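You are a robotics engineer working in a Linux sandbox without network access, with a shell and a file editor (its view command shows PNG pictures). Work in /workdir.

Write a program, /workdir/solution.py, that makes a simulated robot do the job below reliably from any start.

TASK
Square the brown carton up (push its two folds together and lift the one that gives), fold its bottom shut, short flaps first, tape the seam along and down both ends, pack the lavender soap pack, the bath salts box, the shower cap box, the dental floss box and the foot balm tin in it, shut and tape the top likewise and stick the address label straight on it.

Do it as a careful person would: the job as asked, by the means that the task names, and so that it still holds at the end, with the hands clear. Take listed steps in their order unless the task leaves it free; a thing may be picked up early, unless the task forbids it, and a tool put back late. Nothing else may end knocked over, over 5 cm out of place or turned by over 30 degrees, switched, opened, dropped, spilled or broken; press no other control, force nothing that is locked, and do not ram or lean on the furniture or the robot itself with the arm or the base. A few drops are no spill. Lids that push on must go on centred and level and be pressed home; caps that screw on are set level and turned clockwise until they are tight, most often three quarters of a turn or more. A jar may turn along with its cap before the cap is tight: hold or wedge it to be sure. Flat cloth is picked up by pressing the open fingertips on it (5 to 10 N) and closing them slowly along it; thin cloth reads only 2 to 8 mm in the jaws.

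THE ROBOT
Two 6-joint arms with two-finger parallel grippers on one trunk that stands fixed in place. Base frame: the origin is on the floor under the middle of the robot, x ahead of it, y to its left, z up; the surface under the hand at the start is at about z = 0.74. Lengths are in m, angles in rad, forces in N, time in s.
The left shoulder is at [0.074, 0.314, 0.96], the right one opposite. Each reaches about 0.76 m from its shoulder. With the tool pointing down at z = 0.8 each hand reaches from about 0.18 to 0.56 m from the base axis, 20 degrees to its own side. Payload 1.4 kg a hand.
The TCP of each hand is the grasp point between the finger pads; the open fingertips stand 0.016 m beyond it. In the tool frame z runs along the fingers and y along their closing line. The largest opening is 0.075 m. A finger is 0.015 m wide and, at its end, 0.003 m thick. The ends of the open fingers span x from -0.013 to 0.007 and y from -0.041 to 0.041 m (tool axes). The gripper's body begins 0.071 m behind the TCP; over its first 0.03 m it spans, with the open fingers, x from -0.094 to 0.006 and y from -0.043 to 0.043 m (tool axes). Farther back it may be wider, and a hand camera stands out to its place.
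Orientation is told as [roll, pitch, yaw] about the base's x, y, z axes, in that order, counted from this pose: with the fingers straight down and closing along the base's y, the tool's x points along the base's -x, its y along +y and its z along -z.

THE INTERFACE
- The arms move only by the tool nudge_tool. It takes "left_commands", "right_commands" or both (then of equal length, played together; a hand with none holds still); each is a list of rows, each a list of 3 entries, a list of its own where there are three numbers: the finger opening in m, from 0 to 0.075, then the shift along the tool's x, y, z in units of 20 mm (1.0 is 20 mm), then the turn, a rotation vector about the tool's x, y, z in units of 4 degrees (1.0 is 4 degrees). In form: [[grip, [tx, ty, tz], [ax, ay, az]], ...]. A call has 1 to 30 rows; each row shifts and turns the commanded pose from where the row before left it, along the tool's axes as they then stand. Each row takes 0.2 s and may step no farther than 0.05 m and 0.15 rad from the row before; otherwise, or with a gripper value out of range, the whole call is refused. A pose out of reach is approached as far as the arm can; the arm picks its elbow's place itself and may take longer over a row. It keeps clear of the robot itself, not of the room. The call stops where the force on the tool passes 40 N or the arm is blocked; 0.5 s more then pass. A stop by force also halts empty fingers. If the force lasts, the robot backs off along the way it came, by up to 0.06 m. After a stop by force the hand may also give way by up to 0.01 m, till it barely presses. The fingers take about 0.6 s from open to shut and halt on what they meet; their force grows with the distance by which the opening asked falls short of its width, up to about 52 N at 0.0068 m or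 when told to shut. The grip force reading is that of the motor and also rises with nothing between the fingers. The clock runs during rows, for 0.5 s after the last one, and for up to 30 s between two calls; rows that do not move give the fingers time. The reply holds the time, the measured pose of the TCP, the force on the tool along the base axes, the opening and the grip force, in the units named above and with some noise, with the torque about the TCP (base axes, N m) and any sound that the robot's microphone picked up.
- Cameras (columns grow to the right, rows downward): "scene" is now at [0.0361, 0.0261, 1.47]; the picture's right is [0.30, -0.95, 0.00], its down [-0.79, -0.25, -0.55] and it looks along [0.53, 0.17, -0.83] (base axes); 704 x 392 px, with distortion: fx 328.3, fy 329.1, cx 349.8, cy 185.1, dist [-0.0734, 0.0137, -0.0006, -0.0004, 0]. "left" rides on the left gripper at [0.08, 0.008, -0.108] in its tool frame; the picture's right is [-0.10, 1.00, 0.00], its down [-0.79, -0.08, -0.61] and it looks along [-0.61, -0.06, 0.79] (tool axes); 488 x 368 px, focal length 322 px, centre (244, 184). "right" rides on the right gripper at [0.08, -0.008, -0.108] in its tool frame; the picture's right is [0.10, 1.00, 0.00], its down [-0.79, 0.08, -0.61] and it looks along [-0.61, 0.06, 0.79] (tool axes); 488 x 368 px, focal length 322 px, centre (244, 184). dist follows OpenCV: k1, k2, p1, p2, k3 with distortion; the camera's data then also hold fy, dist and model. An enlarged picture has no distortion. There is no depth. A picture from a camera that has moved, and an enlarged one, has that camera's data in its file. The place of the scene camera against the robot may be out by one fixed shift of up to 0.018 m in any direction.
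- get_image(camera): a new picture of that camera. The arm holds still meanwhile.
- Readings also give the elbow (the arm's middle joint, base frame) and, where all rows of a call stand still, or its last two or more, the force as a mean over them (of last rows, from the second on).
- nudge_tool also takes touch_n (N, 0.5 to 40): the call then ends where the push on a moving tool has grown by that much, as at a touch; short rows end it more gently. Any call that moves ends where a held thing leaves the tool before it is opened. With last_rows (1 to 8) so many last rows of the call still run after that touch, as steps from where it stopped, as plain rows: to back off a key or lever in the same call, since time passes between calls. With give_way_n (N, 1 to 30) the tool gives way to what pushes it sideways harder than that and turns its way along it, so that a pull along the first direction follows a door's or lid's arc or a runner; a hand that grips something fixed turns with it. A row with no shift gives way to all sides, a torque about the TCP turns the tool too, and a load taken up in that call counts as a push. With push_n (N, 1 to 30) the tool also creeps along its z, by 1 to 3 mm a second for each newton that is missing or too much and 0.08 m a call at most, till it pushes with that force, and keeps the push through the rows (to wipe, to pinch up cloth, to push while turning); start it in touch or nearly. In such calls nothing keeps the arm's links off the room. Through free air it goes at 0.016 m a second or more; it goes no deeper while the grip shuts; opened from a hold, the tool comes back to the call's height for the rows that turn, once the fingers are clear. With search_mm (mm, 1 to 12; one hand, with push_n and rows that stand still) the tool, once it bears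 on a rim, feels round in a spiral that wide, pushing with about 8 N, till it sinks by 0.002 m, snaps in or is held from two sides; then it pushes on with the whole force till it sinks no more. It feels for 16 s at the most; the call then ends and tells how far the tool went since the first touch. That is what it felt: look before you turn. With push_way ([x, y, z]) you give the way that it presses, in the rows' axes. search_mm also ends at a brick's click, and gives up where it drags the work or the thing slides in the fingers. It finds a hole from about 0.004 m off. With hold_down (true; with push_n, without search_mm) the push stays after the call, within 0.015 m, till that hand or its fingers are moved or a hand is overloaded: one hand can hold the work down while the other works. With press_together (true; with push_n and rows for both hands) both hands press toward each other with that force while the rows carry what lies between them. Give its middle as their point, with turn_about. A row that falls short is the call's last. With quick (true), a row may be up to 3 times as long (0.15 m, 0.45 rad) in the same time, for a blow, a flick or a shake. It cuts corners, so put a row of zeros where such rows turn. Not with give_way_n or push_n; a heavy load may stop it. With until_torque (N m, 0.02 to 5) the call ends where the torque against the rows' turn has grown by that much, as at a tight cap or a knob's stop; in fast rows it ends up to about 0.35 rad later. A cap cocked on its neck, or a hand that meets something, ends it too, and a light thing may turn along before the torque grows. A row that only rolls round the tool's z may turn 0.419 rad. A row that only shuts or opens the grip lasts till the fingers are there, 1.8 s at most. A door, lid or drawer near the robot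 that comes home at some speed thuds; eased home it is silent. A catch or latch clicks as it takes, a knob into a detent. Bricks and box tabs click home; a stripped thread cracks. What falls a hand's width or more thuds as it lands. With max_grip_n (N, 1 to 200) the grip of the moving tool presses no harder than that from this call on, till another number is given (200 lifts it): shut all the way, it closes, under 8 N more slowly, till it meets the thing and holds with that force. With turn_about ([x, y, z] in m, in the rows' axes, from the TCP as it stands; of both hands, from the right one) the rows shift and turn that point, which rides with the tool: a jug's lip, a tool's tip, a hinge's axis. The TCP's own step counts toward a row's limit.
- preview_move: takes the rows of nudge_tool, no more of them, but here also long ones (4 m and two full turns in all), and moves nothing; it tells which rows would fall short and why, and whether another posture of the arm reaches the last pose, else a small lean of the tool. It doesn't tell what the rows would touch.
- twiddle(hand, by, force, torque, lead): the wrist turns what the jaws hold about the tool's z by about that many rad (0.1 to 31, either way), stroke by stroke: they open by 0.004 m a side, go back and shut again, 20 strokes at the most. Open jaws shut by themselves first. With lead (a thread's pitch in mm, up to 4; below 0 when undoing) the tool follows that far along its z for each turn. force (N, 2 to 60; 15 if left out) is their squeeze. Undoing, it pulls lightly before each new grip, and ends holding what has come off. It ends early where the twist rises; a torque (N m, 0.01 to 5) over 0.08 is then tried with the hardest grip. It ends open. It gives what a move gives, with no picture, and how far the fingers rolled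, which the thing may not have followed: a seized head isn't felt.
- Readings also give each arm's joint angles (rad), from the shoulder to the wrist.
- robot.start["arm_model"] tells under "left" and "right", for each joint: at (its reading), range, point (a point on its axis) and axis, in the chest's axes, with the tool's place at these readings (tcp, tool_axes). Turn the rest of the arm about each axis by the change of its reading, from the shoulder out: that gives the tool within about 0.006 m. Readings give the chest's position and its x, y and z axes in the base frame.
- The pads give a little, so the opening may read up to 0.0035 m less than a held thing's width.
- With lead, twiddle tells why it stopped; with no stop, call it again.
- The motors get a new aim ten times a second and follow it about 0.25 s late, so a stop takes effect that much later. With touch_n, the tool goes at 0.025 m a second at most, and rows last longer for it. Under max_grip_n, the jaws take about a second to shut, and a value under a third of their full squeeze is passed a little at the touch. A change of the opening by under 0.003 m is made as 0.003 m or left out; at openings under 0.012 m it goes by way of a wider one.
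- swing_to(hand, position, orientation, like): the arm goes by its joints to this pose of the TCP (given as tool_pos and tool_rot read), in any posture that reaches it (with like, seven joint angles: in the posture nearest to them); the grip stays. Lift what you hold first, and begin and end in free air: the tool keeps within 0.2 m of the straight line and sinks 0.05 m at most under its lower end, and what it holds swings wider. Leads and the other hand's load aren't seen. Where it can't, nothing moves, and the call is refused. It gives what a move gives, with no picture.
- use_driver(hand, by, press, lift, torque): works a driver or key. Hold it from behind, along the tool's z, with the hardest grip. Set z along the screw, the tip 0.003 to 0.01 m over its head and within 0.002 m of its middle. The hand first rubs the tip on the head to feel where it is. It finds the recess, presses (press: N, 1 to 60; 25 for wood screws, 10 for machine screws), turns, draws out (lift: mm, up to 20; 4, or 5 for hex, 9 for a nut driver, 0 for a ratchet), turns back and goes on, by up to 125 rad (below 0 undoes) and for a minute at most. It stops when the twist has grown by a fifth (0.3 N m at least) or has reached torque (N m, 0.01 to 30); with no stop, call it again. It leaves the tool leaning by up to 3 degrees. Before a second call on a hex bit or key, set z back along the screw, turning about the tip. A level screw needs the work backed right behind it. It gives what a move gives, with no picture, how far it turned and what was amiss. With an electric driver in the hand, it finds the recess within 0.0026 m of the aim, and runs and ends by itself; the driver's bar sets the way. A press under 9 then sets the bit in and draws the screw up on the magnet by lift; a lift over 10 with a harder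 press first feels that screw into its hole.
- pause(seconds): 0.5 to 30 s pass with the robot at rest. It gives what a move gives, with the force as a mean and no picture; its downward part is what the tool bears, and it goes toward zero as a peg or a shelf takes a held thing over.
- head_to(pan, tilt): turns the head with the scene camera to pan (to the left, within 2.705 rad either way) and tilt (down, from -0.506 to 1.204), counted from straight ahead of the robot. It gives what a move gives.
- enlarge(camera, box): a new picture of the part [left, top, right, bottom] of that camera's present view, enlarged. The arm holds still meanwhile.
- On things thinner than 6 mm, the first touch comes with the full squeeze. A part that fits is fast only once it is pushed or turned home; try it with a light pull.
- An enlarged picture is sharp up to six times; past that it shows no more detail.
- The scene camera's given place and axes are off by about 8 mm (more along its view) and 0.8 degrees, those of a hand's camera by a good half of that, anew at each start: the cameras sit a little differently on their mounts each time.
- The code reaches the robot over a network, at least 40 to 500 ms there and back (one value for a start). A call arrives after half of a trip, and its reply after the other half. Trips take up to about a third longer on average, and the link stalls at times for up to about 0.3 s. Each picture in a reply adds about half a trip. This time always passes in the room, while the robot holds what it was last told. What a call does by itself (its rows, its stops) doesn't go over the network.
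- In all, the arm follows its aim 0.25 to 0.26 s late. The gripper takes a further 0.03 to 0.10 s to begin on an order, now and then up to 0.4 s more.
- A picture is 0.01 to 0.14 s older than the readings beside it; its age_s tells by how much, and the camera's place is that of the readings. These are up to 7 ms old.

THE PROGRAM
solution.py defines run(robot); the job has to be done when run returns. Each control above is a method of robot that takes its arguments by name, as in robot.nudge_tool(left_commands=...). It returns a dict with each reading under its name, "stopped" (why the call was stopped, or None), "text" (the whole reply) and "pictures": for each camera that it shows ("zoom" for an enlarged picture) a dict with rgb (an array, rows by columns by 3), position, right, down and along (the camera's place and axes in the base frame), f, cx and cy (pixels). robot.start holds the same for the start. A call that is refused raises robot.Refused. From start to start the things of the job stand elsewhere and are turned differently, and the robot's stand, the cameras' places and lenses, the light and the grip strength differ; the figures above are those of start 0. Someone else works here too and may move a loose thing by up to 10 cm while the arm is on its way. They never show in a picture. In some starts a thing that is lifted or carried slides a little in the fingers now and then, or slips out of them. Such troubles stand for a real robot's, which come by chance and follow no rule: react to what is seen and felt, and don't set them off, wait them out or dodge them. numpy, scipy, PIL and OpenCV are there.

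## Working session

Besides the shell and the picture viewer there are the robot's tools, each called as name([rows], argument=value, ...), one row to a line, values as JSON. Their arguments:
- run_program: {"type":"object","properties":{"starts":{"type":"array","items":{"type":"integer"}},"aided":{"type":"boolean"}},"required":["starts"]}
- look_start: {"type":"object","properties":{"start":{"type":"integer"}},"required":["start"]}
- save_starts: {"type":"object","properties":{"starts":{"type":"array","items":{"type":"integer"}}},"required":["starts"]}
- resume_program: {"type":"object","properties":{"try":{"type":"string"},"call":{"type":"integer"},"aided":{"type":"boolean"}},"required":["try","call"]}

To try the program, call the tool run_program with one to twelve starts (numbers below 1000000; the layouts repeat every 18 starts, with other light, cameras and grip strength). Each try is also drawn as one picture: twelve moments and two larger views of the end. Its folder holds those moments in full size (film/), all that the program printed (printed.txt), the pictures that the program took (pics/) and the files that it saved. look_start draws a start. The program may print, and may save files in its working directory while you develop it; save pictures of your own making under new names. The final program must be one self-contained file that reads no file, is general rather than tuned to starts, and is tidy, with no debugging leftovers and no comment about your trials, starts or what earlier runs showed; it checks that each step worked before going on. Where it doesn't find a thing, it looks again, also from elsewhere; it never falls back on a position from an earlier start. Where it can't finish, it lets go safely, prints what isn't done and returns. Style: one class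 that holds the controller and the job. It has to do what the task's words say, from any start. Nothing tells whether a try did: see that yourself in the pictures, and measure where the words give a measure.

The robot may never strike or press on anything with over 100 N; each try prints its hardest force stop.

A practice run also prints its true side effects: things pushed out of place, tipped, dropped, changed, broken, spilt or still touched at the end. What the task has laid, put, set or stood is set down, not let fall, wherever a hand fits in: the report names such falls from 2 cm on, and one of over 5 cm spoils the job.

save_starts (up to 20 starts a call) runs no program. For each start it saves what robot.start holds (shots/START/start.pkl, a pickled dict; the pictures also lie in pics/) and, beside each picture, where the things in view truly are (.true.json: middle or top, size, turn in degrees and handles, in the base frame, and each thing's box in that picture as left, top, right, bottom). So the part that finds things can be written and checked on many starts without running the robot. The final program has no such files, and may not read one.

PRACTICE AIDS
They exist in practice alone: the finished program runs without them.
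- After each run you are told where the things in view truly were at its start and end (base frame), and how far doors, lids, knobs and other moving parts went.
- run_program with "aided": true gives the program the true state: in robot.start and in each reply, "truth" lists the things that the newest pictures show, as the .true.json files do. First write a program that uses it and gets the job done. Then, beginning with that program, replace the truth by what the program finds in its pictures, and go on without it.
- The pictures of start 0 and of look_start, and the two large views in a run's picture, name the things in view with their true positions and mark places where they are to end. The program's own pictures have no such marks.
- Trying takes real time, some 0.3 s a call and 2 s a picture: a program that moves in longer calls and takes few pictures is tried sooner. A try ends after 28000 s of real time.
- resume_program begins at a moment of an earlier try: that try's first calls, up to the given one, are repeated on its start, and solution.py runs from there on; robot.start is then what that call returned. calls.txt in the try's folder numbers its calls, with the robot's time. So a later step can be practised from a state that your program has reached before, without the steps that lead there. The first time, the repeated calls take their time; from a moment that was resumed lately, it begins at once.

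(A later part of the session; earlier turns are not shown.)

run_program(starts=[149,150,151,152,153,154,155,156,157,158,159,160], aided=false)

```text
start 149: the program ran to its end; ended at 1523 s after 683 calls; force stops 0; side effects: none; picture: runs/144_start149/film.png
truly, at the start (base frame, m): lavender soap pack middle [0.336, 0.112, 0.754], turned -93.0 degrees; brown carton inside top [0.309, -0.075, 0.818], turned -93.0 degrees; bath salts box middle [0.435, 0.38, 0.759], turned 28.0 degrees; shower cap box middle [0.503, 0.182, 0.751], turned -86.0 degrees; dental floss box middle [0.486, 0.281, 0.75], turned 60.0 degrees; foot balm tin middle [0.368, 0.215, 0.752], turned -22.0 degrees; brown carton left wall middle [0.355, -0.043, 0.748], turned to 2.0 degrees (shut 90.0, open 0.0); brown carton front bottom flap middle [0.265, -0.073, 0.742], turned to 0.0 degrees (shut 90.0, open 0.0); brown carton left bottom flap middle [0.27, -0.038, 0.748], turned to 0.0 degrees (shut 90.0, open 0.0); brown carton back wall middle [0.345, -0.227, 0.751], turned to 178.0 degrees (shut 90.0, open 0.0); brown carton back bottom flap middle [0.257, -0.223, 0.751], turned to 0.0 degrees (shut 90.0, open 0.0); brown carton left top flap middle [0.44, -0.047, 0.748], turned to 0.0 degrees (shut 90.0, open 0.0); brown carton front top flap middle [0.442, -0.083, 0.742], turned to 0.0 degrees (shut 90.0, open 0.0); brown carton back top flap middle [0.434, -0.232, 0.751], turned to 0.0 degrees (shut 90.0, open 0.0); wall lamp plug middle [0.547, 0.512, 1.122], turned -90.0 degrees; wall lamp cord middle [0.545, 0.446, 1.343]
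truly, at the end (base frame, m): brown carton middle [0.405, -0.213, 0.792], turned 140.0 degrees; address label middle [0.439, -0.172, 0.845], turned -130.0 degrees; brown carton front top flap middle [0.429, -0.183, 0.843], turned to 90.2 degrees (shut 90.0, open 0.0); wall lamp plug middle [0.547, 0.512, 1.122], turned -90.0 degrees; blue tape gun middle [0.499, -0.466, 0.769], turned -9.0 degrees; brown carton left top flap middle [0.511, -0.201, 0.839], turned to 89.9 degrees (shut 90.0, open 0.0); brown carton right top flap middle [0.398, -0.107, 0.839], turned to 89.9 degrees (shut 90.0, open 0.0); brown carton front bottom flap middle [0.429, -0.183, 0.742], turned to 90.0 degrees (shut 90.0, open 0.0); brown carton back top flap middle [0.48, -0.125, 0.843], turned to 90.2 degrees (shut 90.0, open 0.0); brown carton left wall middle [0.541, -0.225, 0.792], turned to 90.6 degrees (shut 90.0, open 0.0); brown carton right wall middle [0.369, -0.082, 0.792], turned to 90.6 degrees (shut 90.0, open 0.0); wall lamp cord middle [0.545, 0.446, 1.343]
truly, parts that move: brown carton left wall turns from 90 (shut) to 0 (open) degrees: 2 at the start, 2 to 135 on the way, 90.6 at the end; brown carton front bottom flap turns from 90 (shut) to 0 (open) degrees: 0 at the start, -11.5 to 90.4 on the way, 90 at the end; brown carton left bottom flap turns from 90 (shut) to 0 (open) degrees: 0 at the start, -0.2 to 155.3 on the way, 89.7 at the end; brown carton back wall turns from 90 (shut) to 0 (open) degrees: 178 at the start, 45 to 178 on the way, 89.4 at the end; brown carton back bottom flap turns from 90 (shut) to 0 (open) degrees: 0 at the start, -82.7 to 90.4 on the way, 90 at the end; brown carton left top flap turns from 90 (shut) to 0 (open) degrees: 0 at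 the start, -17.3 to 134.2 on the way, 89.9 at the end; brown carton front top flap turns from 90 (shut) to 0 (open) degrees: 0 at the start, -3.1 to 90.3 on the way, 90.2 at the end; brown carton back top flap turns from 90 (shut) to 0 (open) degrees: 0 at the start, -1.3 to 90.3 on the way, 90.2 at the end
The carton is packed, taped and labelled.

start 150: the program ran to its end; ended at 3048 s after 1174 calls; force stops 0; side effects: none; picture: runs/144_start150/film.png
truly, at the start (base frame, m): lavender soap pack middle [0.339, -0.041, 0.754], turned 102.0 degrees; brown carton inside top [0.209, -0.213, 0.818], turned -140.0 degrees; bath salts box middle [0.385, -0.117, 0.759], turned -140.0 degrees; shower cap box middle [0.449, -0.18, 0.751], turned -132.0 degrees; dental floss box middle [0.518, -0.11, 0.75], turned 18.0 degrees; foot balm tin middle [0.419, 0.04, 0.752], turned -81.0 degrees; address label middle [0.251, -0.619, 0.815], turned -135.0 degrees; brown carton front top flap middle [0.295, -0.315, 0.742], turned to 0.0 degrees (shut 90.0, open 0.0); brown carton left top flap middle [0.32, -0.289, 0.748], turned to 0.0 degrees (shut 90.0, open 0.0); brown carton back top flap middle [0.181, -0.412, 0.751], turned to 0.0 degrees (shut 90.0, open 0.0); brown carton left wall middle [0.265, -0.224, 0.748], turned to 2.0 degrees (shut 90.0, open 0.0); brown carton back wall middle [0.124, -0.344, 0.751], turned to 178.0 degrees (shut 90.0, open 0.0); label feeder middle [0.269, -0.637, 0.777], turned -135.0 degrees; brown carton left bottom flap middle [0.21, -0.159, 0.748], turned to 0.0 degrees (shut 90.0, open 0.0); brown carton front bottom flap middle [0.18, -0.179, 0.742], turned to 0.0 degrees (shut 90.0, open 0.0);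 blue tape gun middle [-0.026, -0.576, 0.769], turned -35.0 degrees
truly, at the end (base frame, m): brown carton middle [0.415, -0.265, 0.792], turned -108.0 degrees; address label middle [0.37, -0.245, 0.845], turned -19.0 degrees; brown carton right top flap middle [0.32, -0.311, 0.839], turned to 90.0 degrees (shut 90.0, open 0.0); brown carton right wall middle [0.308, -0.347, 0.792], turned to 90.4 degrees (shut 90.0, open 0.0); brown carton back top flap middle [0.306, -0.228, 0.843], turned to 90.2 degrees (shut 90.0, open 0.0); brown carton front top flap middle [0.379, -0.253, 0.843], turned to 90.3 degrees (shut 90.0, open 0.0); brown carton back wall middle [0.269, -0.217, 0.792], turned to 89.6 degrees (shut 90.0, open 0.0); brown carton left top flap middle [0.365, -0.171, 0.839], turned to 90.0 degrees (shut 90.0, open 0.0); label feeder middle [0.269, -0.637, 0.777], turned -135.0 degrees; brown carton left wall middle [0.377, -0.134, 0.792], turned to 90.4 degrees (shut 90.0, open 0.0); blue tape gun middle [-0.035, -0.577, 0.769], turned -36.0 degrees; carton leaflet middle [0.43, -0.784, 0.873], turned -135.0 degrees
truly, parts that move: brown carton front top flap turns from 90 (shut) to 0 (open) degrees: 0 at the start, -2.3 to 90.3 on the way, 90.3 at the end; brown carton left top flap turns from 90 (shut) to 0 (open) degrees: 0 at the start, -18.8 to 134.2 on the way, 90 at the end; brown carton back top flap turns from 90 (shut) to 0 (open) degrees: 0 at the start, -1.9 to 90.3 on the way, 90.2 at the end; brown carton left wall turns from 90 (shut) to 0 (open) degrees: 2 at the start, 2 to 135 on the way, 90.4 at the end; brown carton back wall turns from 90 (shut) to 0 (open) degrees: 178 at the start, 45 to 178 on the way, 89.6 at the end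; brown carton left bottom flap turns from 90 (shut) to 0 (open) degrees: 0 at the start, -0.1 to 146.7 on the way, 89.7 at the end; brown carton front bottom flap turns from 90 (shut) to 0 (open) degrees: 0 at the start, -9.2 to 90.3 on the way, 90 at the end; brown carton back bottom flap turns from 90 (shut) to 0 (open) degrees: 0 at the start, -87.2 to 90.3 on the way, 90 at the end
The carton is packed, taped and labelled.

start 151: the program ran to its end; ended at 1577 s after 707 calls; force stops 0; side effects: none; picture: runs/144_start151/film.png
truly, at the start (base frame, m): brown carton middle [0.426, 0.039, 0.742], turned -92.0 degrees; lavender soap pack middle [0.353, 0.226, 0.754], turned 92.0 degrees; brown carton inside top [0.381, 0.041, 0.818], turned -92.0 degrees; bath salts box middle [0.33, 0.336, 0.759], turned 92.0 degrees; shower cap box middle [0.433, 0.288, 0.751], turned -112.0 degrees; dental floss box middle [0.385, 0.445, 0.75], turned 28.0 degrees; foot balm tin middle [0.248, 0.269, 0.752], turned 164.0 degrees; address label middle [0.635, -0.202, 0.815], turned -69.0 degrees; blue tape gun middle [0.433, -0.408, 0.769], turned -7.0 degrees; brown carton left bottom flap middle [0.342, 0.078, 0.748], turned to 0.0 degrees (shut 90.0, open 0.0); brown carton left wall middle [0.427, 0.074, 0.748], turned to 2.0 degrees (shut 90.0, open 0.0); brown carton front bottom flap middle [0.337, 0.043, 0.742], turned to 0.0 degrees (shut 90.0, open 0.0); brown carton right bottom flap middle [0.333, -0.142, 0.744], turned to -0.0 degrees (shut 90.0, open 0.0); brown carton left top flap middle [0.512, 0.071, 0.748], turned to 0.0 degrees (shut 90.0, open 0.0); brown carton right wall middle [0.418, -0.146, 0.744], turned to 2.0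 degrees (shut 90.0, open 0.0); brown carton back bottom flap middle [0.331, -0.107, 0.751], turned to 0.0 degrees (shut 90.0, open 0.0)
truly, at the end (base frame, m): brown carton middle [0.43, -0.095, 0.792], turned 150.0 degrees; address label middle [0.45, -0.056, 0.845], turned -121.0 degrees; wall lamp plug middle [0.498, 0.612, 1.122], turned -90.0 degrees; blue tape gun middle [0.428, -0.407, 0.769], turned -6.0 degrees; wall lamp cord middle [0.495, 0.546, 1.343]; brown carton front top flap middle [0.449, -0.062, 0.843], turned to 90.2 degrees (shut 90.0, open 0.0)
truly, parts that move: brown carton left bottom flap turns from 90 (shut) to 0 (open) degrees: 0 at the start, -0.3 to 148.7 on the way, 89.7 at the end; brown carton left wall turns from 90 (shut) to 0 (open) degrees: 2 at the start, 2 to 135 on the way, 89.2 at the end; brown carton front bottom flap turns from 90 (shut) to 0 (open) degrees: 0 at the start, -7.3 to 90.3 on the way, 90 at the end; brown carton right bottom flap turns from 90 (shut) to 0 (open) degrees: -0 at the start, -0 to 147.2 on the way, 89.7 at the end; brown carton left top flap turns from 90 (shut) to 0 (open) degrees: 0 at the start, -22 to 146.2 on the way, 89.9 at the end; brown carton right wall turns from 90 (shut) to 0 (open) degrees: 2 at the start, 2 to 135 on the way, 89.2 at the end; brown carton back bottom flap turns from 90 (shut) to 0 (open) degrees: 0 at the start, -90.4 to 90.3 on the way, 90 at the end; brown carton back wall turns from 90 (shut) to 0 (open) degrees: 178 at the start, 45 to 178 on the way, 90.8 at the end
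The carton is packed, taped and labelled.

start 152: the program ran to its end; ended at 1697 s after 757 calls; force stops 0; side effects: none; picture: runs/144_start152/film.png
truly, at the start (base frame, m): brown carton middle [0.451, -0.115, 0.742], turned 7.0 degrees; lavender soap pack middle [0.319, 0.248, 0.754], turned -105.0 degrees; brown carton inside top [0.456, -0.159, 0.818], turned 7.0 degrees; bath salts box middle [0.408, 0.332, 0.759], turned -54.0 degrees; shower cap box middle [0.413, 0.115, 0.751], turned 127.0 degrees; dental floss box middle [0.465, 0.225, 0.75], turned -3.0 degrees; foot balm tin middle [0.546, 0.294, 0.752], turned -44.0 degrees; address label middle [0.753, -0.276, 0.815], turned -83.0 degrees; wall lamp plug middle [0.597, 0.512, 1.122], turned -90.0 degrees; blue tape gun middle [0.533, -0.349, 0.769], turned -3.0 degrees; brown carton left bottom flap middle [0.426, -0.204, 0.748], turned to 0.0 degrees (shut 90.0, open 0.0); brown carton front bottom flap middle [0.462, -0.203, 0.742], turned to 0.0 degrees (shut 90.0, open 0.0)
truly, at the end (base frame, m): brown carton middle [0.425, -0.149, 0.792], turned 145.0 degrees; address label middle [0.45, -0.108, 0.845], turned -124.0 degrees; wall lamp plug middle [0.597, 0.512, 1.122], turned -90.0 degrees; blue tape gun middle [0.526, -0.346, 0.769], turned -2.0 degrees; brown carton front top flap middle [0.447, -0.118, 0.843], turned to 90.2 degrees (shut 90.0, open 0.0); brown carton left top flap middle [0.53, -0.128, 0.839], turned to 90.0 degrees (shut 90.0, open 0.0); brown carton right top flap middle [0.408, -0.045, 0.839], turned to 90.0 degrees (shut 90.0, open 0.0)
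truly, parts that move: brown carton left bottom flap turns from 90 (shut) to 0 (open) degrees: 0 at the start, 0 to 155.1 on the way, 89.7 at the end; brown carton front bottom flap turns from 90 (shut) to 0 (open) degrees: 0 at the start, -8.6 to 90.4 on the way, 90 at the end; brown carton left wall turns from 90 (shut) to 0 (open) degrees: 2 at the start, 2 to 135 on the way, 90.4 at the end; brown carton left top flap turns from 90 (shut) to 0 (open) degrees: 0 at the start, -23.1 to 134.1 on the way, 90 at the end; brown carton front top flap turns from 90 (shut) to 0 (open) degrees: 0 at the start, -3.8 to 90.3 on the way, 90.2 at the end; brown carton back top flap turns from 90 (shut) to 0 (open) degrees: 0 at the start, -0.9 to 90.3 on the way, 90.3 at the end; brown carton back wall turns from 90 (shut) to 0 (open) degrees: 178 at the start, 45 to 178 on the way, 89.6 at the end; brown carton right top flap turns from 90 (shut) to 0 (open) degrees: -0 at the start, -17.9 to 140.2 on the way, 90 at the end
The carton is packed, taped and labelled.

start 153: the program ran to its end; ended at 1513 s after 629 calls; force stops 1, the hardest at 40 N; side effects: none; picture: runs/144_start153/film.png
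truly, at the start (base frame, m): brown carton middle [0.39, -0.009, 0.742], turned -94.0 degrees; lavender soap pack middle [0.247, 0.201, 0.754], turned -23.0 degrees; brown carton inside top [0.345, -0.005, 0.818], turned -94.0 degrees; bath salts box middle [0.32, 0.286, 0.759], turned 7.0 degrees; shower cap box middle [0.41, 0.227, 0.751], turned -90.0 degrees; dental floss box middle [0.445, 0.325, 0.75], turned 57.0 degrees; foot balm tin middle [0.326, 0.407, 0.752], turned 90.0 degrees; address label middle [0.591, -0.138, 0.815], turned -92.0 degrees; blue tape gun middle [0.403, -0.416, 0.769], turned -16.0 degrees; brown carton right bottom flap middle [0.292, -0.187, 0.744], turned to -0.0 degrees (shut 90.0, open 0.0); brown carton right wall middle [0.377, -0.193, 0.744], turned to 2.0 degrees (shut 90.0, open 0.0); brown carton left bottom flap middle [0.308, 0.032, 0.748], turned to 0.0 degrees (shut 90.0, open 0.0); brown carton back bottom flap middle [0.291, -0.152, 0.751], turned to 0.0 degrees (shut 90.0, open 0.0); brown carton back wall middle [0.379, -0.158, 0.751], turned to 178.0 degrees (shut 90.0, open 0.0); brown carton right top flap middle [0.462, -0.199, 0.744], turned to -0.0 degrees (shut 90.0, open 0.0); brown carton left wall middle [0.392, 0.027, 0.748], turned to 2.0 degrees (shut 90.0, open 0.0)
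truly, at the end (base frame, m): brown carton middle [0.37, -0.256, 0.792], turned 124.0 degrees; shower cap box middle [0.508, -0.248, 0.758], turned 123.0 degrees; foot balm tin middle [0.474, -0.201, 0.756], turned 114.0 degrees; address label middle [0.591, -0.138, 0.815], turned -92.0 degrees; brown carton front top flap middle [0.395, -0.239, 0.867], turned to 51.9 degrees (shut 90.0, open 0.0); brown carton left top flap middle [0.476, -0.275, 0.841], turned to 87.7 degrees (shut 90.0, open 0.0); blue tape gun middle [0.48, -0.489, 0.769], turned -175.0 degrees; wall lamp plug middle [0.498, 0.612, 1.122], turned -90.0 degrees; brown carton right top flap middle [0.393, -0.153, 0.841], turned to 87.7 degrees (shut 90.0, open 0.0); brown carton left wall middle [0.497, -0.307, 0.792], turned to 90.7 degrees (shut 90.0, open 0.0); brown carton back top flap middle [0.474, -0.189, 0.867], turned to 51.8 degrees (shut 90.0, open 0.0); brown carton left bottom flap middle [0.476, -0.275, 0.745], turned to 89.7 degrees (shut 90.0, open 0.0); brown carton right wall middle [0.373, -0.121, 0.792], turned to 90.7 degrees (shut 90.0, open 0.0); brown carton back wall middle [0.499, -0.172, 0.792], turned to 89.3 degrees (shut 90.0, open 0.0); wall lamp cord middle [0.495, 0.546, 1.343]
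truly, parts that move: brown carton right bottom flap turns from 90 (shut) to 0 (open) degrees: -0 at the start, -0.1 to 156 on the way, 89.7 at the end; brown carton right wall turns from 90 (shut) to 0 (open) degrees: 2 at the start, 2 to 135 on the way, 90.7 at the end; brown carton left bottom flap turns from 90 (shut) to 0 (open) degrees: 0 at the start, -1 to 144.7 on the way, 89.7 at the end; brown carton back bottom flap turns from 90 (shut) to 0 (open) degrees: 0 at the start, -84.3 to 90.5 on the way, 90 at the end; brown carton back wall turns from 90 (shut) to 0 (open) degrees: 178 at the start, 45 to 178 on the way, 89.3 at the end; brown carton right top flap turns from 90 (shut) to 0 (open) degrees: -0 at the start, -25.9 to 141.6 on the way, 87.7 at the end; brown carton left wall turns from 90 (shut) to 0 (open) degrees: 2 at the start, 2 to 135 on the way, 90.7 at the end; brown carton back top flap turns from 90 (shut) to 0 (open) degrees: 0 at the start, -1.4 to 90.3 on the way, 51.8 at the end
Not done, because the right hand cannot reach that far: taping the top, laying the label on, pressing the label, putting the tape gun back

start 154: the program ran to its end; ended at 1584 s after 760 calls; force stops 0; side effects: none; picture: runs/144_start154/film.png
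truly, at the start (base frame, m): lavender soap pack middle [0.397, 0.047, 0.754], turned 100.0 degrees; brown carton inside top [0.33, -0.12, 0.818], turned -95.0 degrees; bath salts box middle [0.299, 0.207, 0.759], turned -24.0 degrees; shower cap box middle [0.487, 0.109, 0.751], turned -96.0 degrees; dental floss box middle [0.452, 0.25, 0.75], turned 20.0 degrees; foot balm tin middle [0.406, 0.15, 0.752], turned 100.0 degrees; address label middle [0.603, -0.29, 0.815], turned -91.0 degrees; brown carton left wall middle [0.377, -0.089, 0.748], turned to 2.0 degrees (shut 90.0, open 0.0); brown carton back wall middle [0.36, -0.273, 0.751], turned to 178.0 degrees (shut 90.0, open 0.0); brown carton front bottom flap middle [0.286, -0.115, 0.742], turned to 0.0 degrees (shut 90.0, open 0.0); brown carton left bottom flap middle [0.293, -0.081, 0.748], turned to 0.0 degrees (shut 90.0, open 0.0); brown carton back bottom flap middle [0.271, -0.265, 0.751], turned to 0.0 degrees (shut 90.0, open 0.0); brown carton front top flap middle [0.462, -0.132, 0.742], turned to 0.0 degrees (shut 90.0, open 0.0); brown carton left top flap middle [0.462, -0.097, 0.748], turned to 0.0 degrees (shut 90.0, open 0.0); brown carton back top flap middle [0.448, -0.282, 0.751], turned to 0.0 degrees (shut 90.0, open 0.0); wall lamp plug middle [0.548, 0.462, 1.122], turned -90.0 degrees
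truly, at the end (base frame, m): brown carton middle [0.435, -0.169, 0.792], turned 150.0 degrees; address label middle [0.458, -0.136, 0.845], turned -120.0 degrees; wall lamp plug middle [0.548, 0.462, 1.122], turned -90.0 degrees; blue tape gun middle [0.463, -0.507, 0.769], turned 24.0 degrees; brown carton front top flap middle [0.453, -0.136, 0.843], turned to 90.2 degrees (shut 90.0, open 0.0); wall lamp cord middle [0.545, 0.396, 1.343]; brown carton right top flap middle [0.408, -0.066, 0.839], turned to 89.9 degrees (shut 90.0, open 0.0); brown carton left top flap middle [0.537, -0.139, 0.839], turned to 89.9 degrees (shut 90.0, open 0.0)
truly, parts that move: brown carton left wall turns from 90 (shut) to 0 (open) degrees: 2 at the start, 2 to 135 on the way, 90 at the end; brown carton back wall turns from 90 (shut) to 0 (open) degrees: 178 at the start, 45 to 178 on the way, 90 at the end; brown carton front bottom flap turns from 90 (shut) to 0 (open) degrees: 0 at the start, -12.4 to 90.4 on the way, 90 at the end; brown carton left bottom flap turns from 90 (shut) to 0 (open) degrees: 0 at the start, 0 to 154.5 on the way, 89.7 at the end; brown carton back bottom flap turns from 90 (shut) to 0 (open) degrees: 0 at the start, -86.6 to 90.4 on the way, 90 at the end; brown carton front top flap turns from 90 (shut) to 0 (open) degrees: 0 at the start, -3.2 to 90.3 on the way, 90.2 at the end; brown carton left top flap turns from 90 (shut) to 0 (open) degrees: 0 at the start, -22.4 to 134.2 on the way, 89.9 at the end; brown carton back top flap turns from 90 (shut) to 0 (open) degrees: 0 at the start, -3.8 to 90.3 on the way, 90.2 at the end
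The carton is packed, taped and labelled.

start 155: the program ran to its end; ended at 1699 s after 742 calls; force stops 1, the hardest at 43 N; side effects: none; picture: runs/144_start155/film.png
truly, at the start (base frame, m): brown carton middle [0.37, -0.054, 0.742], turned -74.0 degrees; lavender soap pack middle [0.371, 0.216, 0.754], turned 108.0 degrees; brown carton inside top [0.328, -0.066, 0.818], turned -74.0 degrees; bath salts box middle [0.341, 0.342, 0.759], turned -155.0 degrees; shower cap box middle [0.45, 0.168, 0.751], turned 82.0 degrees; dental floss box middle [0.227, 0.081, 0.75], turned -163.0 degrees; foot balm tin middle [0.236, 0.22, 0.752], turned 171.0 degrees; address label middle [0.625, -0.309, 0.815], turned -89.0 degrees; brown carton back bottom flap middle [0.327, -0.223, 0.751], turned to 0.0 degrees (shut 90.0, open 0.0); brown carton front bottom flap middle [0.285, -0.079, 0.742], turned to 0.0 degrees (shut 90.0, open 0.0); brown carton left bottom flap middle [0.279, -0.044, 0.748], turned to 0.0 degrees (shut 90.0, open 0.0); brown carton back wall middle [0.412, -0.198, 0.751], turned to 178.0 degrees (shut 90.0, open 0.0); brown carton left wall middle [0.361, -0.02, 0.748], turned to 2.0 degrees (shut 90.0, open 0.0); brown carton back top flap middle [0.497, -0.174, 0.751], turned to 0.0 degrees (shut 90.0, open 0.0); brown carton front top flap middle [0.456, -0.029, 0.742], turned to 0.0 degrees (shut 90.0, open 0.0); brown carton left top flap middle [0.442, 0.003, 0.748], turned to 0.0 degrees (shut 90.0, open 0.0)
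truly, at the end (base frame, m): brown carton middle [0.39, -0.203, 0.792], turned -148.0 degrees; lavender soap pack middle [0.37, -0.08, 0.761], turned -148.0 degrees; brown carton inside top [0.35, -0.138, 0.748], turned -148.0 degrees; bath salts box middle [0.284, -0.137, 0.766], turned 34.0 degrees; shower cap box middle [0.312, -0.211, 0.758], turned 33.0 degrees; dental floss box middle [0.208, 0.046, 0.762], turned -174.0 degrees; foot balm tin middle [0.236, 0.22, 0.752], turned 171.0 degrees; address label middle [0.625, -0.309, 0.815], turned -89.0 degrees; brown carton right top flap middle [0.25, -0.2, 0.877], turned to -4.9 degrees (shut 90.0, open 0.0); brown carton front top flap middle [0.39, -0.203, 0.881], turned to 0.4 degrees (shut 90.0, open 0.0); brown carton right wall middle [0.252, -0.198, 0.792], turned to 87.5 degrees (shut 90.0, open 0.0); blue tape gun middle [0.355, -0.636, 0.769], turned -133.0 degrees; brown carton right bottom flap middle [0.284, -0.177, 0.746], turned to 89.9 degrees (shut 90.0, open 0.0); brown carton back top flap middle [0.304, -0.075, 0.881], turned to -1.4 degrees (shut 90.0, open 0.0); brown carton front bottom flap middle [0.37, -0.171, 0.742], turned to 90.2 degrees (shut 90.0, open 0.0); brown carton back wall middle [0.304, -0.076, 0.792], turned to 92.5 degrees (shut 90.0, open 0.0)
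truly, parts that move: brown carton back bottom flap turns from 90 (shut) to 0 (open) degrees: 0 at the start, -82 to 90.4 on the way, 90.1 at the end; brown carton front bottom flap turns from 90 (shut) to 0 (open) degrees: 0 at the start, -13.1 to 90.4 on the way, 90.2 at the end; brown carton left bottom flap turns from 90 (shut) to 0 (open) degrees: 0 at the start, -1 to 154 on the way, 89.9 at the end; brown carton back wall turns from 90 (shut) to 0 (open) degrees: 178 at the start, 45 to 178 on the way, 92.5 at the end; brown carton left wall turns from 90 (shut) to 0 (open) degrees: 2 at the start, 2 to 135 on the way, 87.5 at the end; brown carton back top flap turns from 90 (shut) to 0 (open) degrees: 0 at the start, -2.1 to 1.4 on the way, -1.4 at the end; brown carton front top flap turns from 90 (shut) to 0 (open) degrees: 0 at the start, -2.3 to 4.8 on the way, 0.4 at the end; brown carton left top flap turns from 90 (shut) to 0 (open) degrees: 0 at the start, -18.5 to 1.7 on the way, -6.9 at the end
Not done, because the dental floss box is nowhere to be seen: packing the dental floss box, packing the foot balm tin, folding the short flaps of the top, folding the front flap of the top, folding the back flap of the top, taping the top, laying the label on, pressing the label, putting the tape gun back

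start 156: the program ran to its end; ended at 1606 s after 729 calls; force stops 0; side effects: none; picture: runs/144_start156/film.png
truly, at the start (base frame, m): lavender soap pack middle [0.315, 0.339, 0.754], turned -87.0 degrees; brown carton inside top [0.451, 0.034, 0.818], turned -113.0 degrees; bath salts box middle [0.483, 0.214, 0.759], turned -175.0 degrees; shower cap box middle [0.44, 0.417, 0.751], turned 140.0 degrees; dental floss box middle [0.393, 0.258, 0.75], turned -84.0 degrees; foot balm tin middle [0.32, 0.158, 0.752], turned 117.0 degrees; address label middle [0.671, -0.206, 0.815], turned -61.0 degrees; brown carton back bottom flap middle [0.351, -0.086, 0.751], turned to 0.0 degrees (shut 90.0, open 0.0); brown carton back wall middle [0.432, -0.121, 0.751], turned to 178.0 degrees (shut 90.0, open 0.0); brown carton front bottom flap middle [0.41, 0.052, 0.742], turned to 0.0 degrees (shut 90.0, open 0.0); brown carton left bottom flap middle [0.428, 0.083, 0.748], turned to 0.0 degrees (shut 90.0, open 0.0); brown carton back top flap middle [0.514, -0.156, 0.751], turned to 0.0 degrees (shut 90.0, open 0.0); brown carton left wall middle [0.506, 0.049, 0.748], turned to 2.0 degrees (shut 90.0, open 0.0); brown carton front top flap middle [0.573, -0.018, 0.742], turned to 0.0 degrees (shut 90.0, open 0.0); brown carton left top flap middle [0.584, 0.015, 0.748], turned to 0.0 degrees (shut 90.0, open 0.0); wall lamp plug middle [0.547, 0.562, 1.122], turned -90.0 degrees
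truly, at the end (base frame, m): brown carton middle [0.393, -0.138, 0.792], turned 140.0 degrees; address label middle [0.425, -0.102, 0.845], turned -130.0 degrees; blue tape gun middle [0.438, -0.38, 0.769], turned 3.0 degrees; wall lamp plug middle [0.547, 0.562, 1.122], turned -90.0 degrees; brown carton front top flap middle [0.417, -0.109, 0.843], turned to 90.2 degrees (shut 90.0, open 0.0); brown carton left top flap middle [0.5, -0.127, 0.839], turned to 89.9 degrees (shut 90.0, open 0.0); brown carton left wall middle [0.528, -0.153, 0.792], turned to 90.7 degrees (shut 90.0, open 0.0); brown carton right top flap middle [0.387, -0.033, 0.839], turned to 89.9 degrees (shut 90.0, open 0.0)
truly, parts that move: brown carton back bottom flap turns from 90 (shut) to 0 (open) degrees: 0 at the start, -77.7 to 90.4 on the way, 90 at the end; brown carton back wall turns from 90 (shut) to 0 (open) degrees: 178 at the start, 45 to 178 on the way, 89.3 at the end; brown carton front bottom flap turns from 90 (shut) to 0 (open) degrees: 0 at the start, -8.9 to 90.4 on the way, 90 at the end; brown carton left bottom flap turns from 90 (shut) to 0 (open) degrees: 0 at the start, -0.1 to 155.8 on the way, 89.7 at the end; brown carton back top flap turns from 90 (shut) to 0 (open) degrees: 0 at the start, -1.4 to 90.3 on the way, 90.2 at the end; brown carton left wall turns from 90 (shut) to 0 (open) degrees: 2 at the start, 2 to 135 on the way, 90.7 at the end; brown carton front top flap turns from 90 (shut) to 0 (open) degrees: 0 at the start, -2.2 to 90.3 on the way, 90.2 at the end; brown carton left top flap turns from 90 (shut) to 0 (open) degrees: 0 at the start, -21.7 to 134.1 on the way, 89.9 at the end
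The carton is packed, taped and labelled.

start 157: the program ran to its end; ended at 1562 s after 732 calls; force stops 0; side effects: none; picture: runs/144_start157/film.png
truly, at the start (base frame, m): brown carton middle [0.428, -0.11, 0.742], turned -103.0 degrees; lavender soap pack middle [0.347, 0.072, 0.754], turned 123.0 degrees; brown carton inside top [0.384, -0.099, 0.818], turned -103.0 degrees; bath salts box middle [0.486, 0.066, 0.759], turned -7.0 degrees; shower cap box middle [0.446, 0.258, 0.751], turned -111.0 degrees; dental floss box middle [0.29, 0.272, 0.75], turned -25.0 degrees; foot balm tin middle [0.385, 0.172, 0.752], turned -78.0 degrees; address label middle [0.665, -0.236, 0.815], turned -117.0 degrees; brown carton left bottom flap middle [0.353, -0.056, 0.748], turned to 0.0 degrees (shut 90.0, open 0.0); brown carton back bottom flap middle [0.307, -0.235, 0.751], turned to 0.0 degrees (shut 90.0, open 0.0); brown carton front bottom flap middle [0.341, -0.089, 0.742], turned to 0.0 degrees (shut 90.0, open 0.0); brown carton left wall middle [0.436, -0.075, 0.748], turned to 2.0 degrees (shut 90.0, open 0.0); brown carton back wall middle [0.394, -0.256, 0.751], turned to 178.0 degrees (shut 90.0, open 0.0); brown carton back top flap middle [0.48, -0.276, 0.751], turned to 0.0 degrees (shut 90.0, open 0.0); brown carton front top flap middle [0.514, -0.13, 0.742], turned to 0.0 degrees (shut 90.0, open 0.0); brown carton left top flap middle [0.518, -0.095, 0.748], turned to 0.0 degrees (shut 90.0, open 0.0)
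truly, at the end (base frame, m): brown carton middle [0.394, -0.041, 0.792], turned 173.0 degrees; address label middle [0.405, 0.01, 0.845], turned -96.0 degrees; wall lamp plug middle [0.548, 0.462, 1.122], turned -90.0 degrees; blue tape gun middle [0.45, -0.529, 0.769], turned -10.0 degrees; brown carton back wall middle [0.415, 0.111, 0.792], turned to 89.5 degrees (shut 90.0, open 0.0); brown carton back top flap middle [0.41, 0.074, 0.843], turned to 90.2 degrees (shut 90.0, open 0.0); brown carton right top flap middle [0.331, 0.044, 0.839], turned to 89.9 degrees (shut 90.0, open 0.0); brown carton right wall middle [0.293, 0.049, 0.792], turned to 90.5 degrees (shut 90.0, open 0.0)
truly, parts that move: brown carton left bottom flap turns from 90 (shut) to 0 (open) degrees: 0 at the start, -1 to 156.7 on the way, 89.7 at the end; brown carton back bottom flap turns from 90 (shut) to 0 (open) degrees: 0 at the start, -87.6 to 90.4 on the way, 90 at the end; brown carton front bottom flap turns from 90 (shut) to 0 (open) degrees: 0 at the start, -11.8 to 90.4 on the way, 90 at the end; brown carton left wall turns from 90 (shut) to 0 (open) degrees: 2 at the start, 2 to 135 on the way, 90.5 at the end; brown carton back wall turns from 90 (shut) to 0 (open) degrees: 178 at the start, 45 to 178 on the way, 89.5 at the end; brown carton back top flap turns from 90 (shut) to 0 (open) degrees: 0 at the start, -3.7 to 90.3 on the way, 90.2 at the end; brown carton front top flap turns from 90 (shut) to 0 (open) degrees: 0 at the start, -3.1 to 90.3 on the way, 90.2 at the end; brown carton left top flap turns from 90 (shut) to 0 (open) degrees: 0 at the start, -20.6 to 134.4 on the way, 89.9 at the end
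The carton is packed, taped and labelled.

start 158: the program ran to its end; ended at 1529 s after 743 calls; force stops 0; side effects: none; picture: runs/144_start158/film.png
truly, at the start (base frame, m): brown carton middle [0.429, -0.108, 0.742], turned -83.0 degrees; lavender soap pack middle [0.305, 0.27, 0.754], turned 131.0 degrees; brown carton inside top [0.385, -0.114, 0.818], turned -83.0 degrees; bath salts box middle [0.377, 0.169, 0.759], turned 103.0 degrees; shower cap box middle [0.46, 0.124, 0.751], turned 115.0 degrees; dental floss box middle [0.401, 0.303, 0.75], turned -9.0 degrees; foot balm tin middle [0.355, 0.064, 0.752], turned 88.0 degrees; address label middle [0.651, -0.292, 0.815], turned -56.0 degrees; brown carton left bottom flap middle [0.34, -0.085, 0.748], turned to 0.0 degrees (shut 90.0, open 0.0); brown carton front bottom flap middle [0.341, -0.12, 0.742], turned to 0.0 degrees (shut 90.0, open 0.0); brown carton left wall middle [0.424, -0.074, 0.748], turned to 2.0 degrees (shut 90.0, open 0.0); brown carton left top flap middle [0.509, -0.063, 0.748], turned to 0.0 degrees (shut 90.0, open 0.0); brown carton back bottom flap middle [0.36, -0.269, 0.751], turned to 0.0 degrees (shut 90.0, open 0.0); brown carton front top flap middle [0.517, -0.097, 0.742], turned to 0.0 degrees (shut 90.0, open 0.0); brown carton back wall middle [0.448, -0.257, 0.751], turned to 178.0 degrees (shut 90.0, open 0.0); brown carton back top flap middle [0.536, -0.246, 0.751], turned to 0.0 degrees (shut 90.0, open 0.0)
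truly, at the end (base frame, m): brown carton middle [0.376, -0.258, 0.792], turned 134.0 degrees; address label middle [0.406, -0.229, 0.845], turned -136.0 degrees; wall lamp plug middle [0.548, 0.462, 1.122], turned -90.0 degrees; brown carton front top flap middle [0.404, -0.231, 0.843], turned to 90.2 degrees (shut 90.0, open 0.0); brown carton left top flap middle [0.483, -0.258, 0.839], turned to 90.0 degrees (shut 90.0, open 0.0); brown carton right top flap middle [0.381, -0.152, 0.839], turned to 90.0 degrees (shut 90.0, open 0.0); brown carton back top flap middle [0.461, -0.178, 0.843], turned to 90.3 degrees (shut 90.0, open 0.0); brown carton front bottom flap middle [0.404, -0.231, 0.742], turned to 90.0 degrees (shut 90.0, open 0.0); brown carton left wall middle [0.51, -0.286, 0.792], turned to 90.2 degrees (shut 90.0, open 0.0); blue tape gun middle [0.496, -0.515, 0.769], turned 21.0 degrees; brown carton right wall middle [0.355, -0.124, 0.792], turned to 90.2 degrees (shut 90.0, open 0.0); brown carton back wall middle [0.488, -0.152, 0.792], turned to 89.8 degrees (shut 90.0, open 0.0); wall lamp cord middle [0.545, 0.396, 1.343]
truly, parts that move: brown carton left bottom flap turns from 90 (shut) to 0 (open) degrees: 0 at the start, -4 to 151.4 on the way, 89.7 at the end; brown carton front bottom flap turns from 90 (shut) to 0 (open) degrees: 0 at the start, -7.4 to 90.4 on the way, 90 at the end; brown carton left wall turns from 90 (shut) to 0 (open) degrees: 2 at the start, 2 to 135 on the way, 90.2 at the end; brown carton left top flap turns from 90 (shut) to 0 (open) degrees: 0 at the start, -19.7 to 134.1 on the way, 90 at the end; brown carton back bottom flap turns from 90 (shut) to 0 (open) degrees: 0 at the start, -84 to 90.4 on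 the way, 90 at the end; brown carton front top flap turns from 90 (shut) to 0 (open) degrees: 0 at the start, -2.3 to 90.3 on the way, 90.2 at the end; brown carton back wall turns from 90 (shut) to 0 (open) degrees: 178 at the start, 45 to 178 on the way, 89.8 at the end; brown carton back top flap turns from 90 (shut) to 0 (open) degrees: 0 at the start, -2.9 to 90.3 on the way, 90.3 at the end
The carton is packed, taped and labelled.

start 159: the program ran to its end; ended at 794 s after 334 calls; force stops 0; side effects: none; picture: runs/144_start159/film.png
truly, at the start (base frame, m): lavender soap pack middle [0.405, 0.323, 0.754], turned 75.0 degrees; brown carton inside top [0.468, 0.061, 0.818], turned -107.0 degrees; bath salts box middle [0.492, 0.264, 0.759], turned -71.0 degrees; shower cap box middle [0.582, 0.262, 0.751], turned -70.0 degrees; dental floss box middle [0.609, 0.453, 0.75], turned 93.0 degrees; foot balm tin middle [0.516, 0.367, 0.752], turned -170.0 degrees; address label middle [0.768, -0.033, 0.815], turned -59.0 degrees; brown carton back bottom flap middle [0.383, -0.07, 0.751], turned to 0.0 degrees (shut 90.0, open 0.0); brown carton front bottom flap middle [0.426, 0.074, 0.742], turned to 0.0 degrees (shut 90.0, open 0.0); brown carton left bottom flap middle [0.439, 0.107, 0.748], turned to 0.0 degrees (shut 90.0, open 0.0); brown carton back wall middle [0.468, -0.095, 0.751], turned to 178.0 degrees (shut 90.0, open 0.0); brown carton left wall middle [0.521, 0.082, 0.748], turned to 2.0 degrees (shut 90.0, open 0.0); brown carton back top flap middle [0.553, -0.12, 0.751], turned to 0.0 degrees (shut 90.0, open 0.0); brown carton front top flap middle [0.596, 0.024, 0.742], turned to 0.0 degrees (shut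 90.0, open 0.0); brown carton left top flap middle [0.602, 0.058, 0.748], turned to 0.0 degrees (shut 90.0, open 0.0); wall lamp plug middle [0.648, 0.662, 1.122], turned -90.0 degrees
truly, at the end (base frame, m): brown carton middle [0.488, -0.069, 0.866], turned 161.0 degrees; lavender soap pack middle [0.405, 0.323, 0.754], turned 75.0 degrees; brown carton inside top [0.463, -0.142, 0.911], turned 161.0 degrees; bath salts box middle [0.492, 0.264, 0.759], turned -71.0 degrees; shower cap box middle [0.582, 0.262, 0.751], turned -70.0 degrees; dental floss box middle [0.609, 0.453, 0.75], turned 93.0 degrees; foot balm tin middle [0.516, 0.367, 0.752], turned -170.0 degrees; address label middle [0.768, -0.033, 0.815], turned -59.0 degrees; brown carton back wall middle [0.431, -0.212, 0.866], turned to 92.5 degrees (shut 90.0, open 0.0); blue tape gun middle [0.451, -0.372, 0.769], turned -67.0 degrees; brown carton back bottom flap middle [0.444, -0.176, 0.917], turned to 90.3 degrees (shut 90.0, open 0.0); brown carton right bottom flap middle [0.39, -0.118, 0.912], turned to 91.7 degrees (shut 90.0, open 0.0); brown carton right wall middle [0.354, -0.104, 0.866], turned to 87.5 degrees (shut 90.0, open 0.0); brown carton back top flap middle [0.431, -0.212, 0.778], turned to 0.9 degrees (shut 90.0, open 0.0); brown carton left bottom flap middle [0.53, -0.164, 0.911], turned to 92.8 degrees (shut 90.0, open 0.0); brown carton front bottom flap middle [0.475, -0.105, 0.917], turned to 90.4 degrees (shut 90.0, open 0.0)
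truly, parts that move: brown carton back bottom flap turns from 90 (shut) to 0 (open) degrees: 0 at the start, -71.2 to 90.4 on the way, 90.3 at the end; brown carton front bottom flap turns from 90 (shut) to 0 (open) degrees: 0 at the start, -11.6 to 90.4 on the way, 90.4 at the end; brown carton left bottom flap turns from 90 (shut) to 0 (open) degrees: 0 at the start, -0.2 to 153.8 on the way, 92.8 at the end; brown carton back wall turns from 90 (shut) to 0 (open) degrees: 178 at the start, 45 to 178 on the way, 92.5 at the end; brown carton left wall turns from 90 (shut) to 0 (open) degrees: 2 at the start, 2 to 135 on the way, 87.5 at the end; brown carton back top flap turns from 90 (shut) to 0 (open) degrees: 0 at the start, -0.1 to 1.5 on the way, 0.9 at the end; brown carton front top flap turns from 90 (shut) to 0 (open) degrees: 0 at the start, -0.1 to 2 on the way, 0.6 at the end; brown carton left top flap turns from 90 (shut) to 0 (open) degrees: 0 at the start, -0.1 to 0 on the way, -0.1 at the end
Not done, because there is no room to turn the carton over: turning the carton over, packing the lavender soap pack, packing the bath salts box, packing the shower cap box, packing the dental floss box, packing the foot balm tin, folding the short flaps of the top, folding the front flap of the top, folding the back flap of the top, taping the top, laying the label on, pressing the label, putting the tape gun back

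start 160: the program ran to its end; ended at 1446 s after 709 calls; force stops 0; side effects: none; picture: runs/144_start160/film.png
truly, at the start (base frame, m): brown carton middle [0.504, -0.092, 0.742], turned -99.0 degrees; lavender soap pack middle [0.321, 0.158, 0.754], turned -161.0 degrees; brown carton inside top [0.459, -0.085, 0.818], turned -99.0 degrees; bath salts box middle [0.437, 0.117, 0.759], turned -154.0 degrees; shower cap box middle [0.336, 0.249, 0.751], turned -40.0 degrees; dental floss box middle [0.452, 0.203, 0.75], turned 165.0 degrees; foot balm tin middle [0.389, 0.339, 0.752], turned 112.0 degrees; address label middle [0.701, -0.255, 0.815], turned -90.0 degrees; blue tape gun middle [0.437, -0.44, 0.769], turned -13.0 degrees; brown carton right bottom flap middle [0.392, -0.262, 0.744], turned to -0.0 degrees (shut 90.0, open 0.0); brown carton back bottom flap middle [0.393, -0.227, 0.751], turned to 0.0 degrees (shut 90.0, open 0.0); brown carton right wall middle [0.476, -0.275, 0.744], turned to 2.0 degrees (shut 90.0, open 0.0); brown carton left bottom flap middle [0.425, -0.044, 0.748], turned to 0.0 degrees (shut 90.0, open 0.0); brown carton back wall middle [0.481, -0.24, 0.751], turned to 178.0 degrees (shut 90.0, open 0.0); wall lamp plug middle [0.547, 0.512, 1.122], turned -90.0 degrees; brown carton left wall middle [0.509, -0.057, 0.748], turned to 2.0 degrees (shut 90.0, open 0.0)
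truly, at the end (base frame, m): brown carton middle [0.437, -0.165, 0.792], turned 154.0 degrees; address label middle [0.457, -0.12, 0.845], turned -116.0 degrees; blue tape gun middle [0.435, -0.44, 0.769], turned -11.0 degrees; wall lamp plug middle [0.547, 0.512, 1.122], turned -90.0 degrees; brown carton front top flap middle [0.454, -0.131, 0.843], turned to 90.2 degrees (shut 90.0, open 0.0); brown carton right top flap middle [0.404, -0.063, 0.839], turned to 89.9 degrees (shut 90.0, open 0.0); brown carton left top flap middle [0.536, -0.129, 0.839], turned to 89.9 degrees (shut 90.0, open 0.0); wall lamp cord middle [0.545, 0.446, 1.343]; brown carton right wall middle [0.37, -0.046, 0.792], turned to 89.3 degrees (shut 90.0, open 0.0)
truly, parts that move: brown carton right bottom flap turns from 90 (shut) to 0 (open) degrees: -0 at the start, -0.1 to 150.4 on the way, 89.7 at the end; brown carton back bottom flap turns from 90 (shut) to 0 (open) degrees: 0 at the start, -82.4 to 90.4 on the way, 90 at the end; brown carton right wall turns from 90 (shut) to 0 (open) degrees: 2 at the start, 2 to 135 on the way, 89.3 at the end; brown carton left bottom flap turns from 90 (shut) to 0 (open) degrees: 0 at the start, -1 to 153.6 on the way, 89.7 at the end; brown carton back wall turns from 90 (shut) to 0 (open) degrees: 178 at the start, 45 to 178 on the way, 90.7 at the end; brown carton left wall turns from 90 (shut) to 0 (open) degrees: 2 at the start, 2 to 135 on the way, 89.3 at the end; brown carton right top flap turns from 90 (shut) to 0 (open) degrees: -0 at the start, -24.2 to 134.4 on the way, 89.9 at the end; brown carton back top flap turns from 90 (shut) to 0 (open) degrees: 0 at the start, -0.6 to 90.3 on the way, 90.2 at the end
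The carton is packed, taped and labelled.
```

```bash
cd /workdir; for s in 153 155 159; do echo == $s; tail -5 runs/144_start$s/calls.txt; ls runs/144_start$s runs/144_start$s/film | tr '\n' ' '; ls runs/144_start$s/pics/*.png | wc -l; grep -v "nudge_tool$\|enlarge$\|get_image$\|swing_to$\|pause$\|head_to$" runs/144_start$s/calls.txt | head; done
```

```text
== 153
625 1508.5 s enlarge
626 1510.2 s enlarge
627 1511.7 s nudge_tool
628 1512.8 s nudge_tool
629 1513.0 s enlarge
runs/144_start153: calls.txt film film.png pics printed.txt solution.py  runs/144_start153/film: 00_0s.png 01_28s.png 02_90s.png 03_142s.png 04_213s.png 05_318s.png 06_526s.png 07_722s.png 08_900s.png 09_1061s.png 10_1314s.png 11_1513s.png 136
== 155
738 1695.5 s nudge_tool
739 1696.5 s swing_to
740 1697.6 s nudge_tool
741 1698.7 s nudge_tool
742 1699.0 s enlarge
runs/144_start155: calls.txt film film.png pics printed.txt solution.py  runs/144_start155/film: 00_0s.png 01_47s.png 02_87s.png 03_157s.png 04_278s.png 05_393s.png 06_622s.png 07_807s.png 08_996s.png 09_1232s.png 10_1445s.png 11_1699s.png 209
== 159
330 778.9 s nudge_tool
331 779.0 s enlarge
332 792.5 s nudge_tool
333 793.4 s nudge_tool
334 793.5 s enlarge
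runs/144_start159: calls.txt film film.png pics printed.txt solution.py  runs/144_start159/film: 00_0s.png 01_15s.png 02_45s.png 03_81s.png 04_106s.png 05_139s.png 06_198s.png 07_248s.png 08_327s.png 09_519s.png 10_641s.png 11_794s.png 66
```

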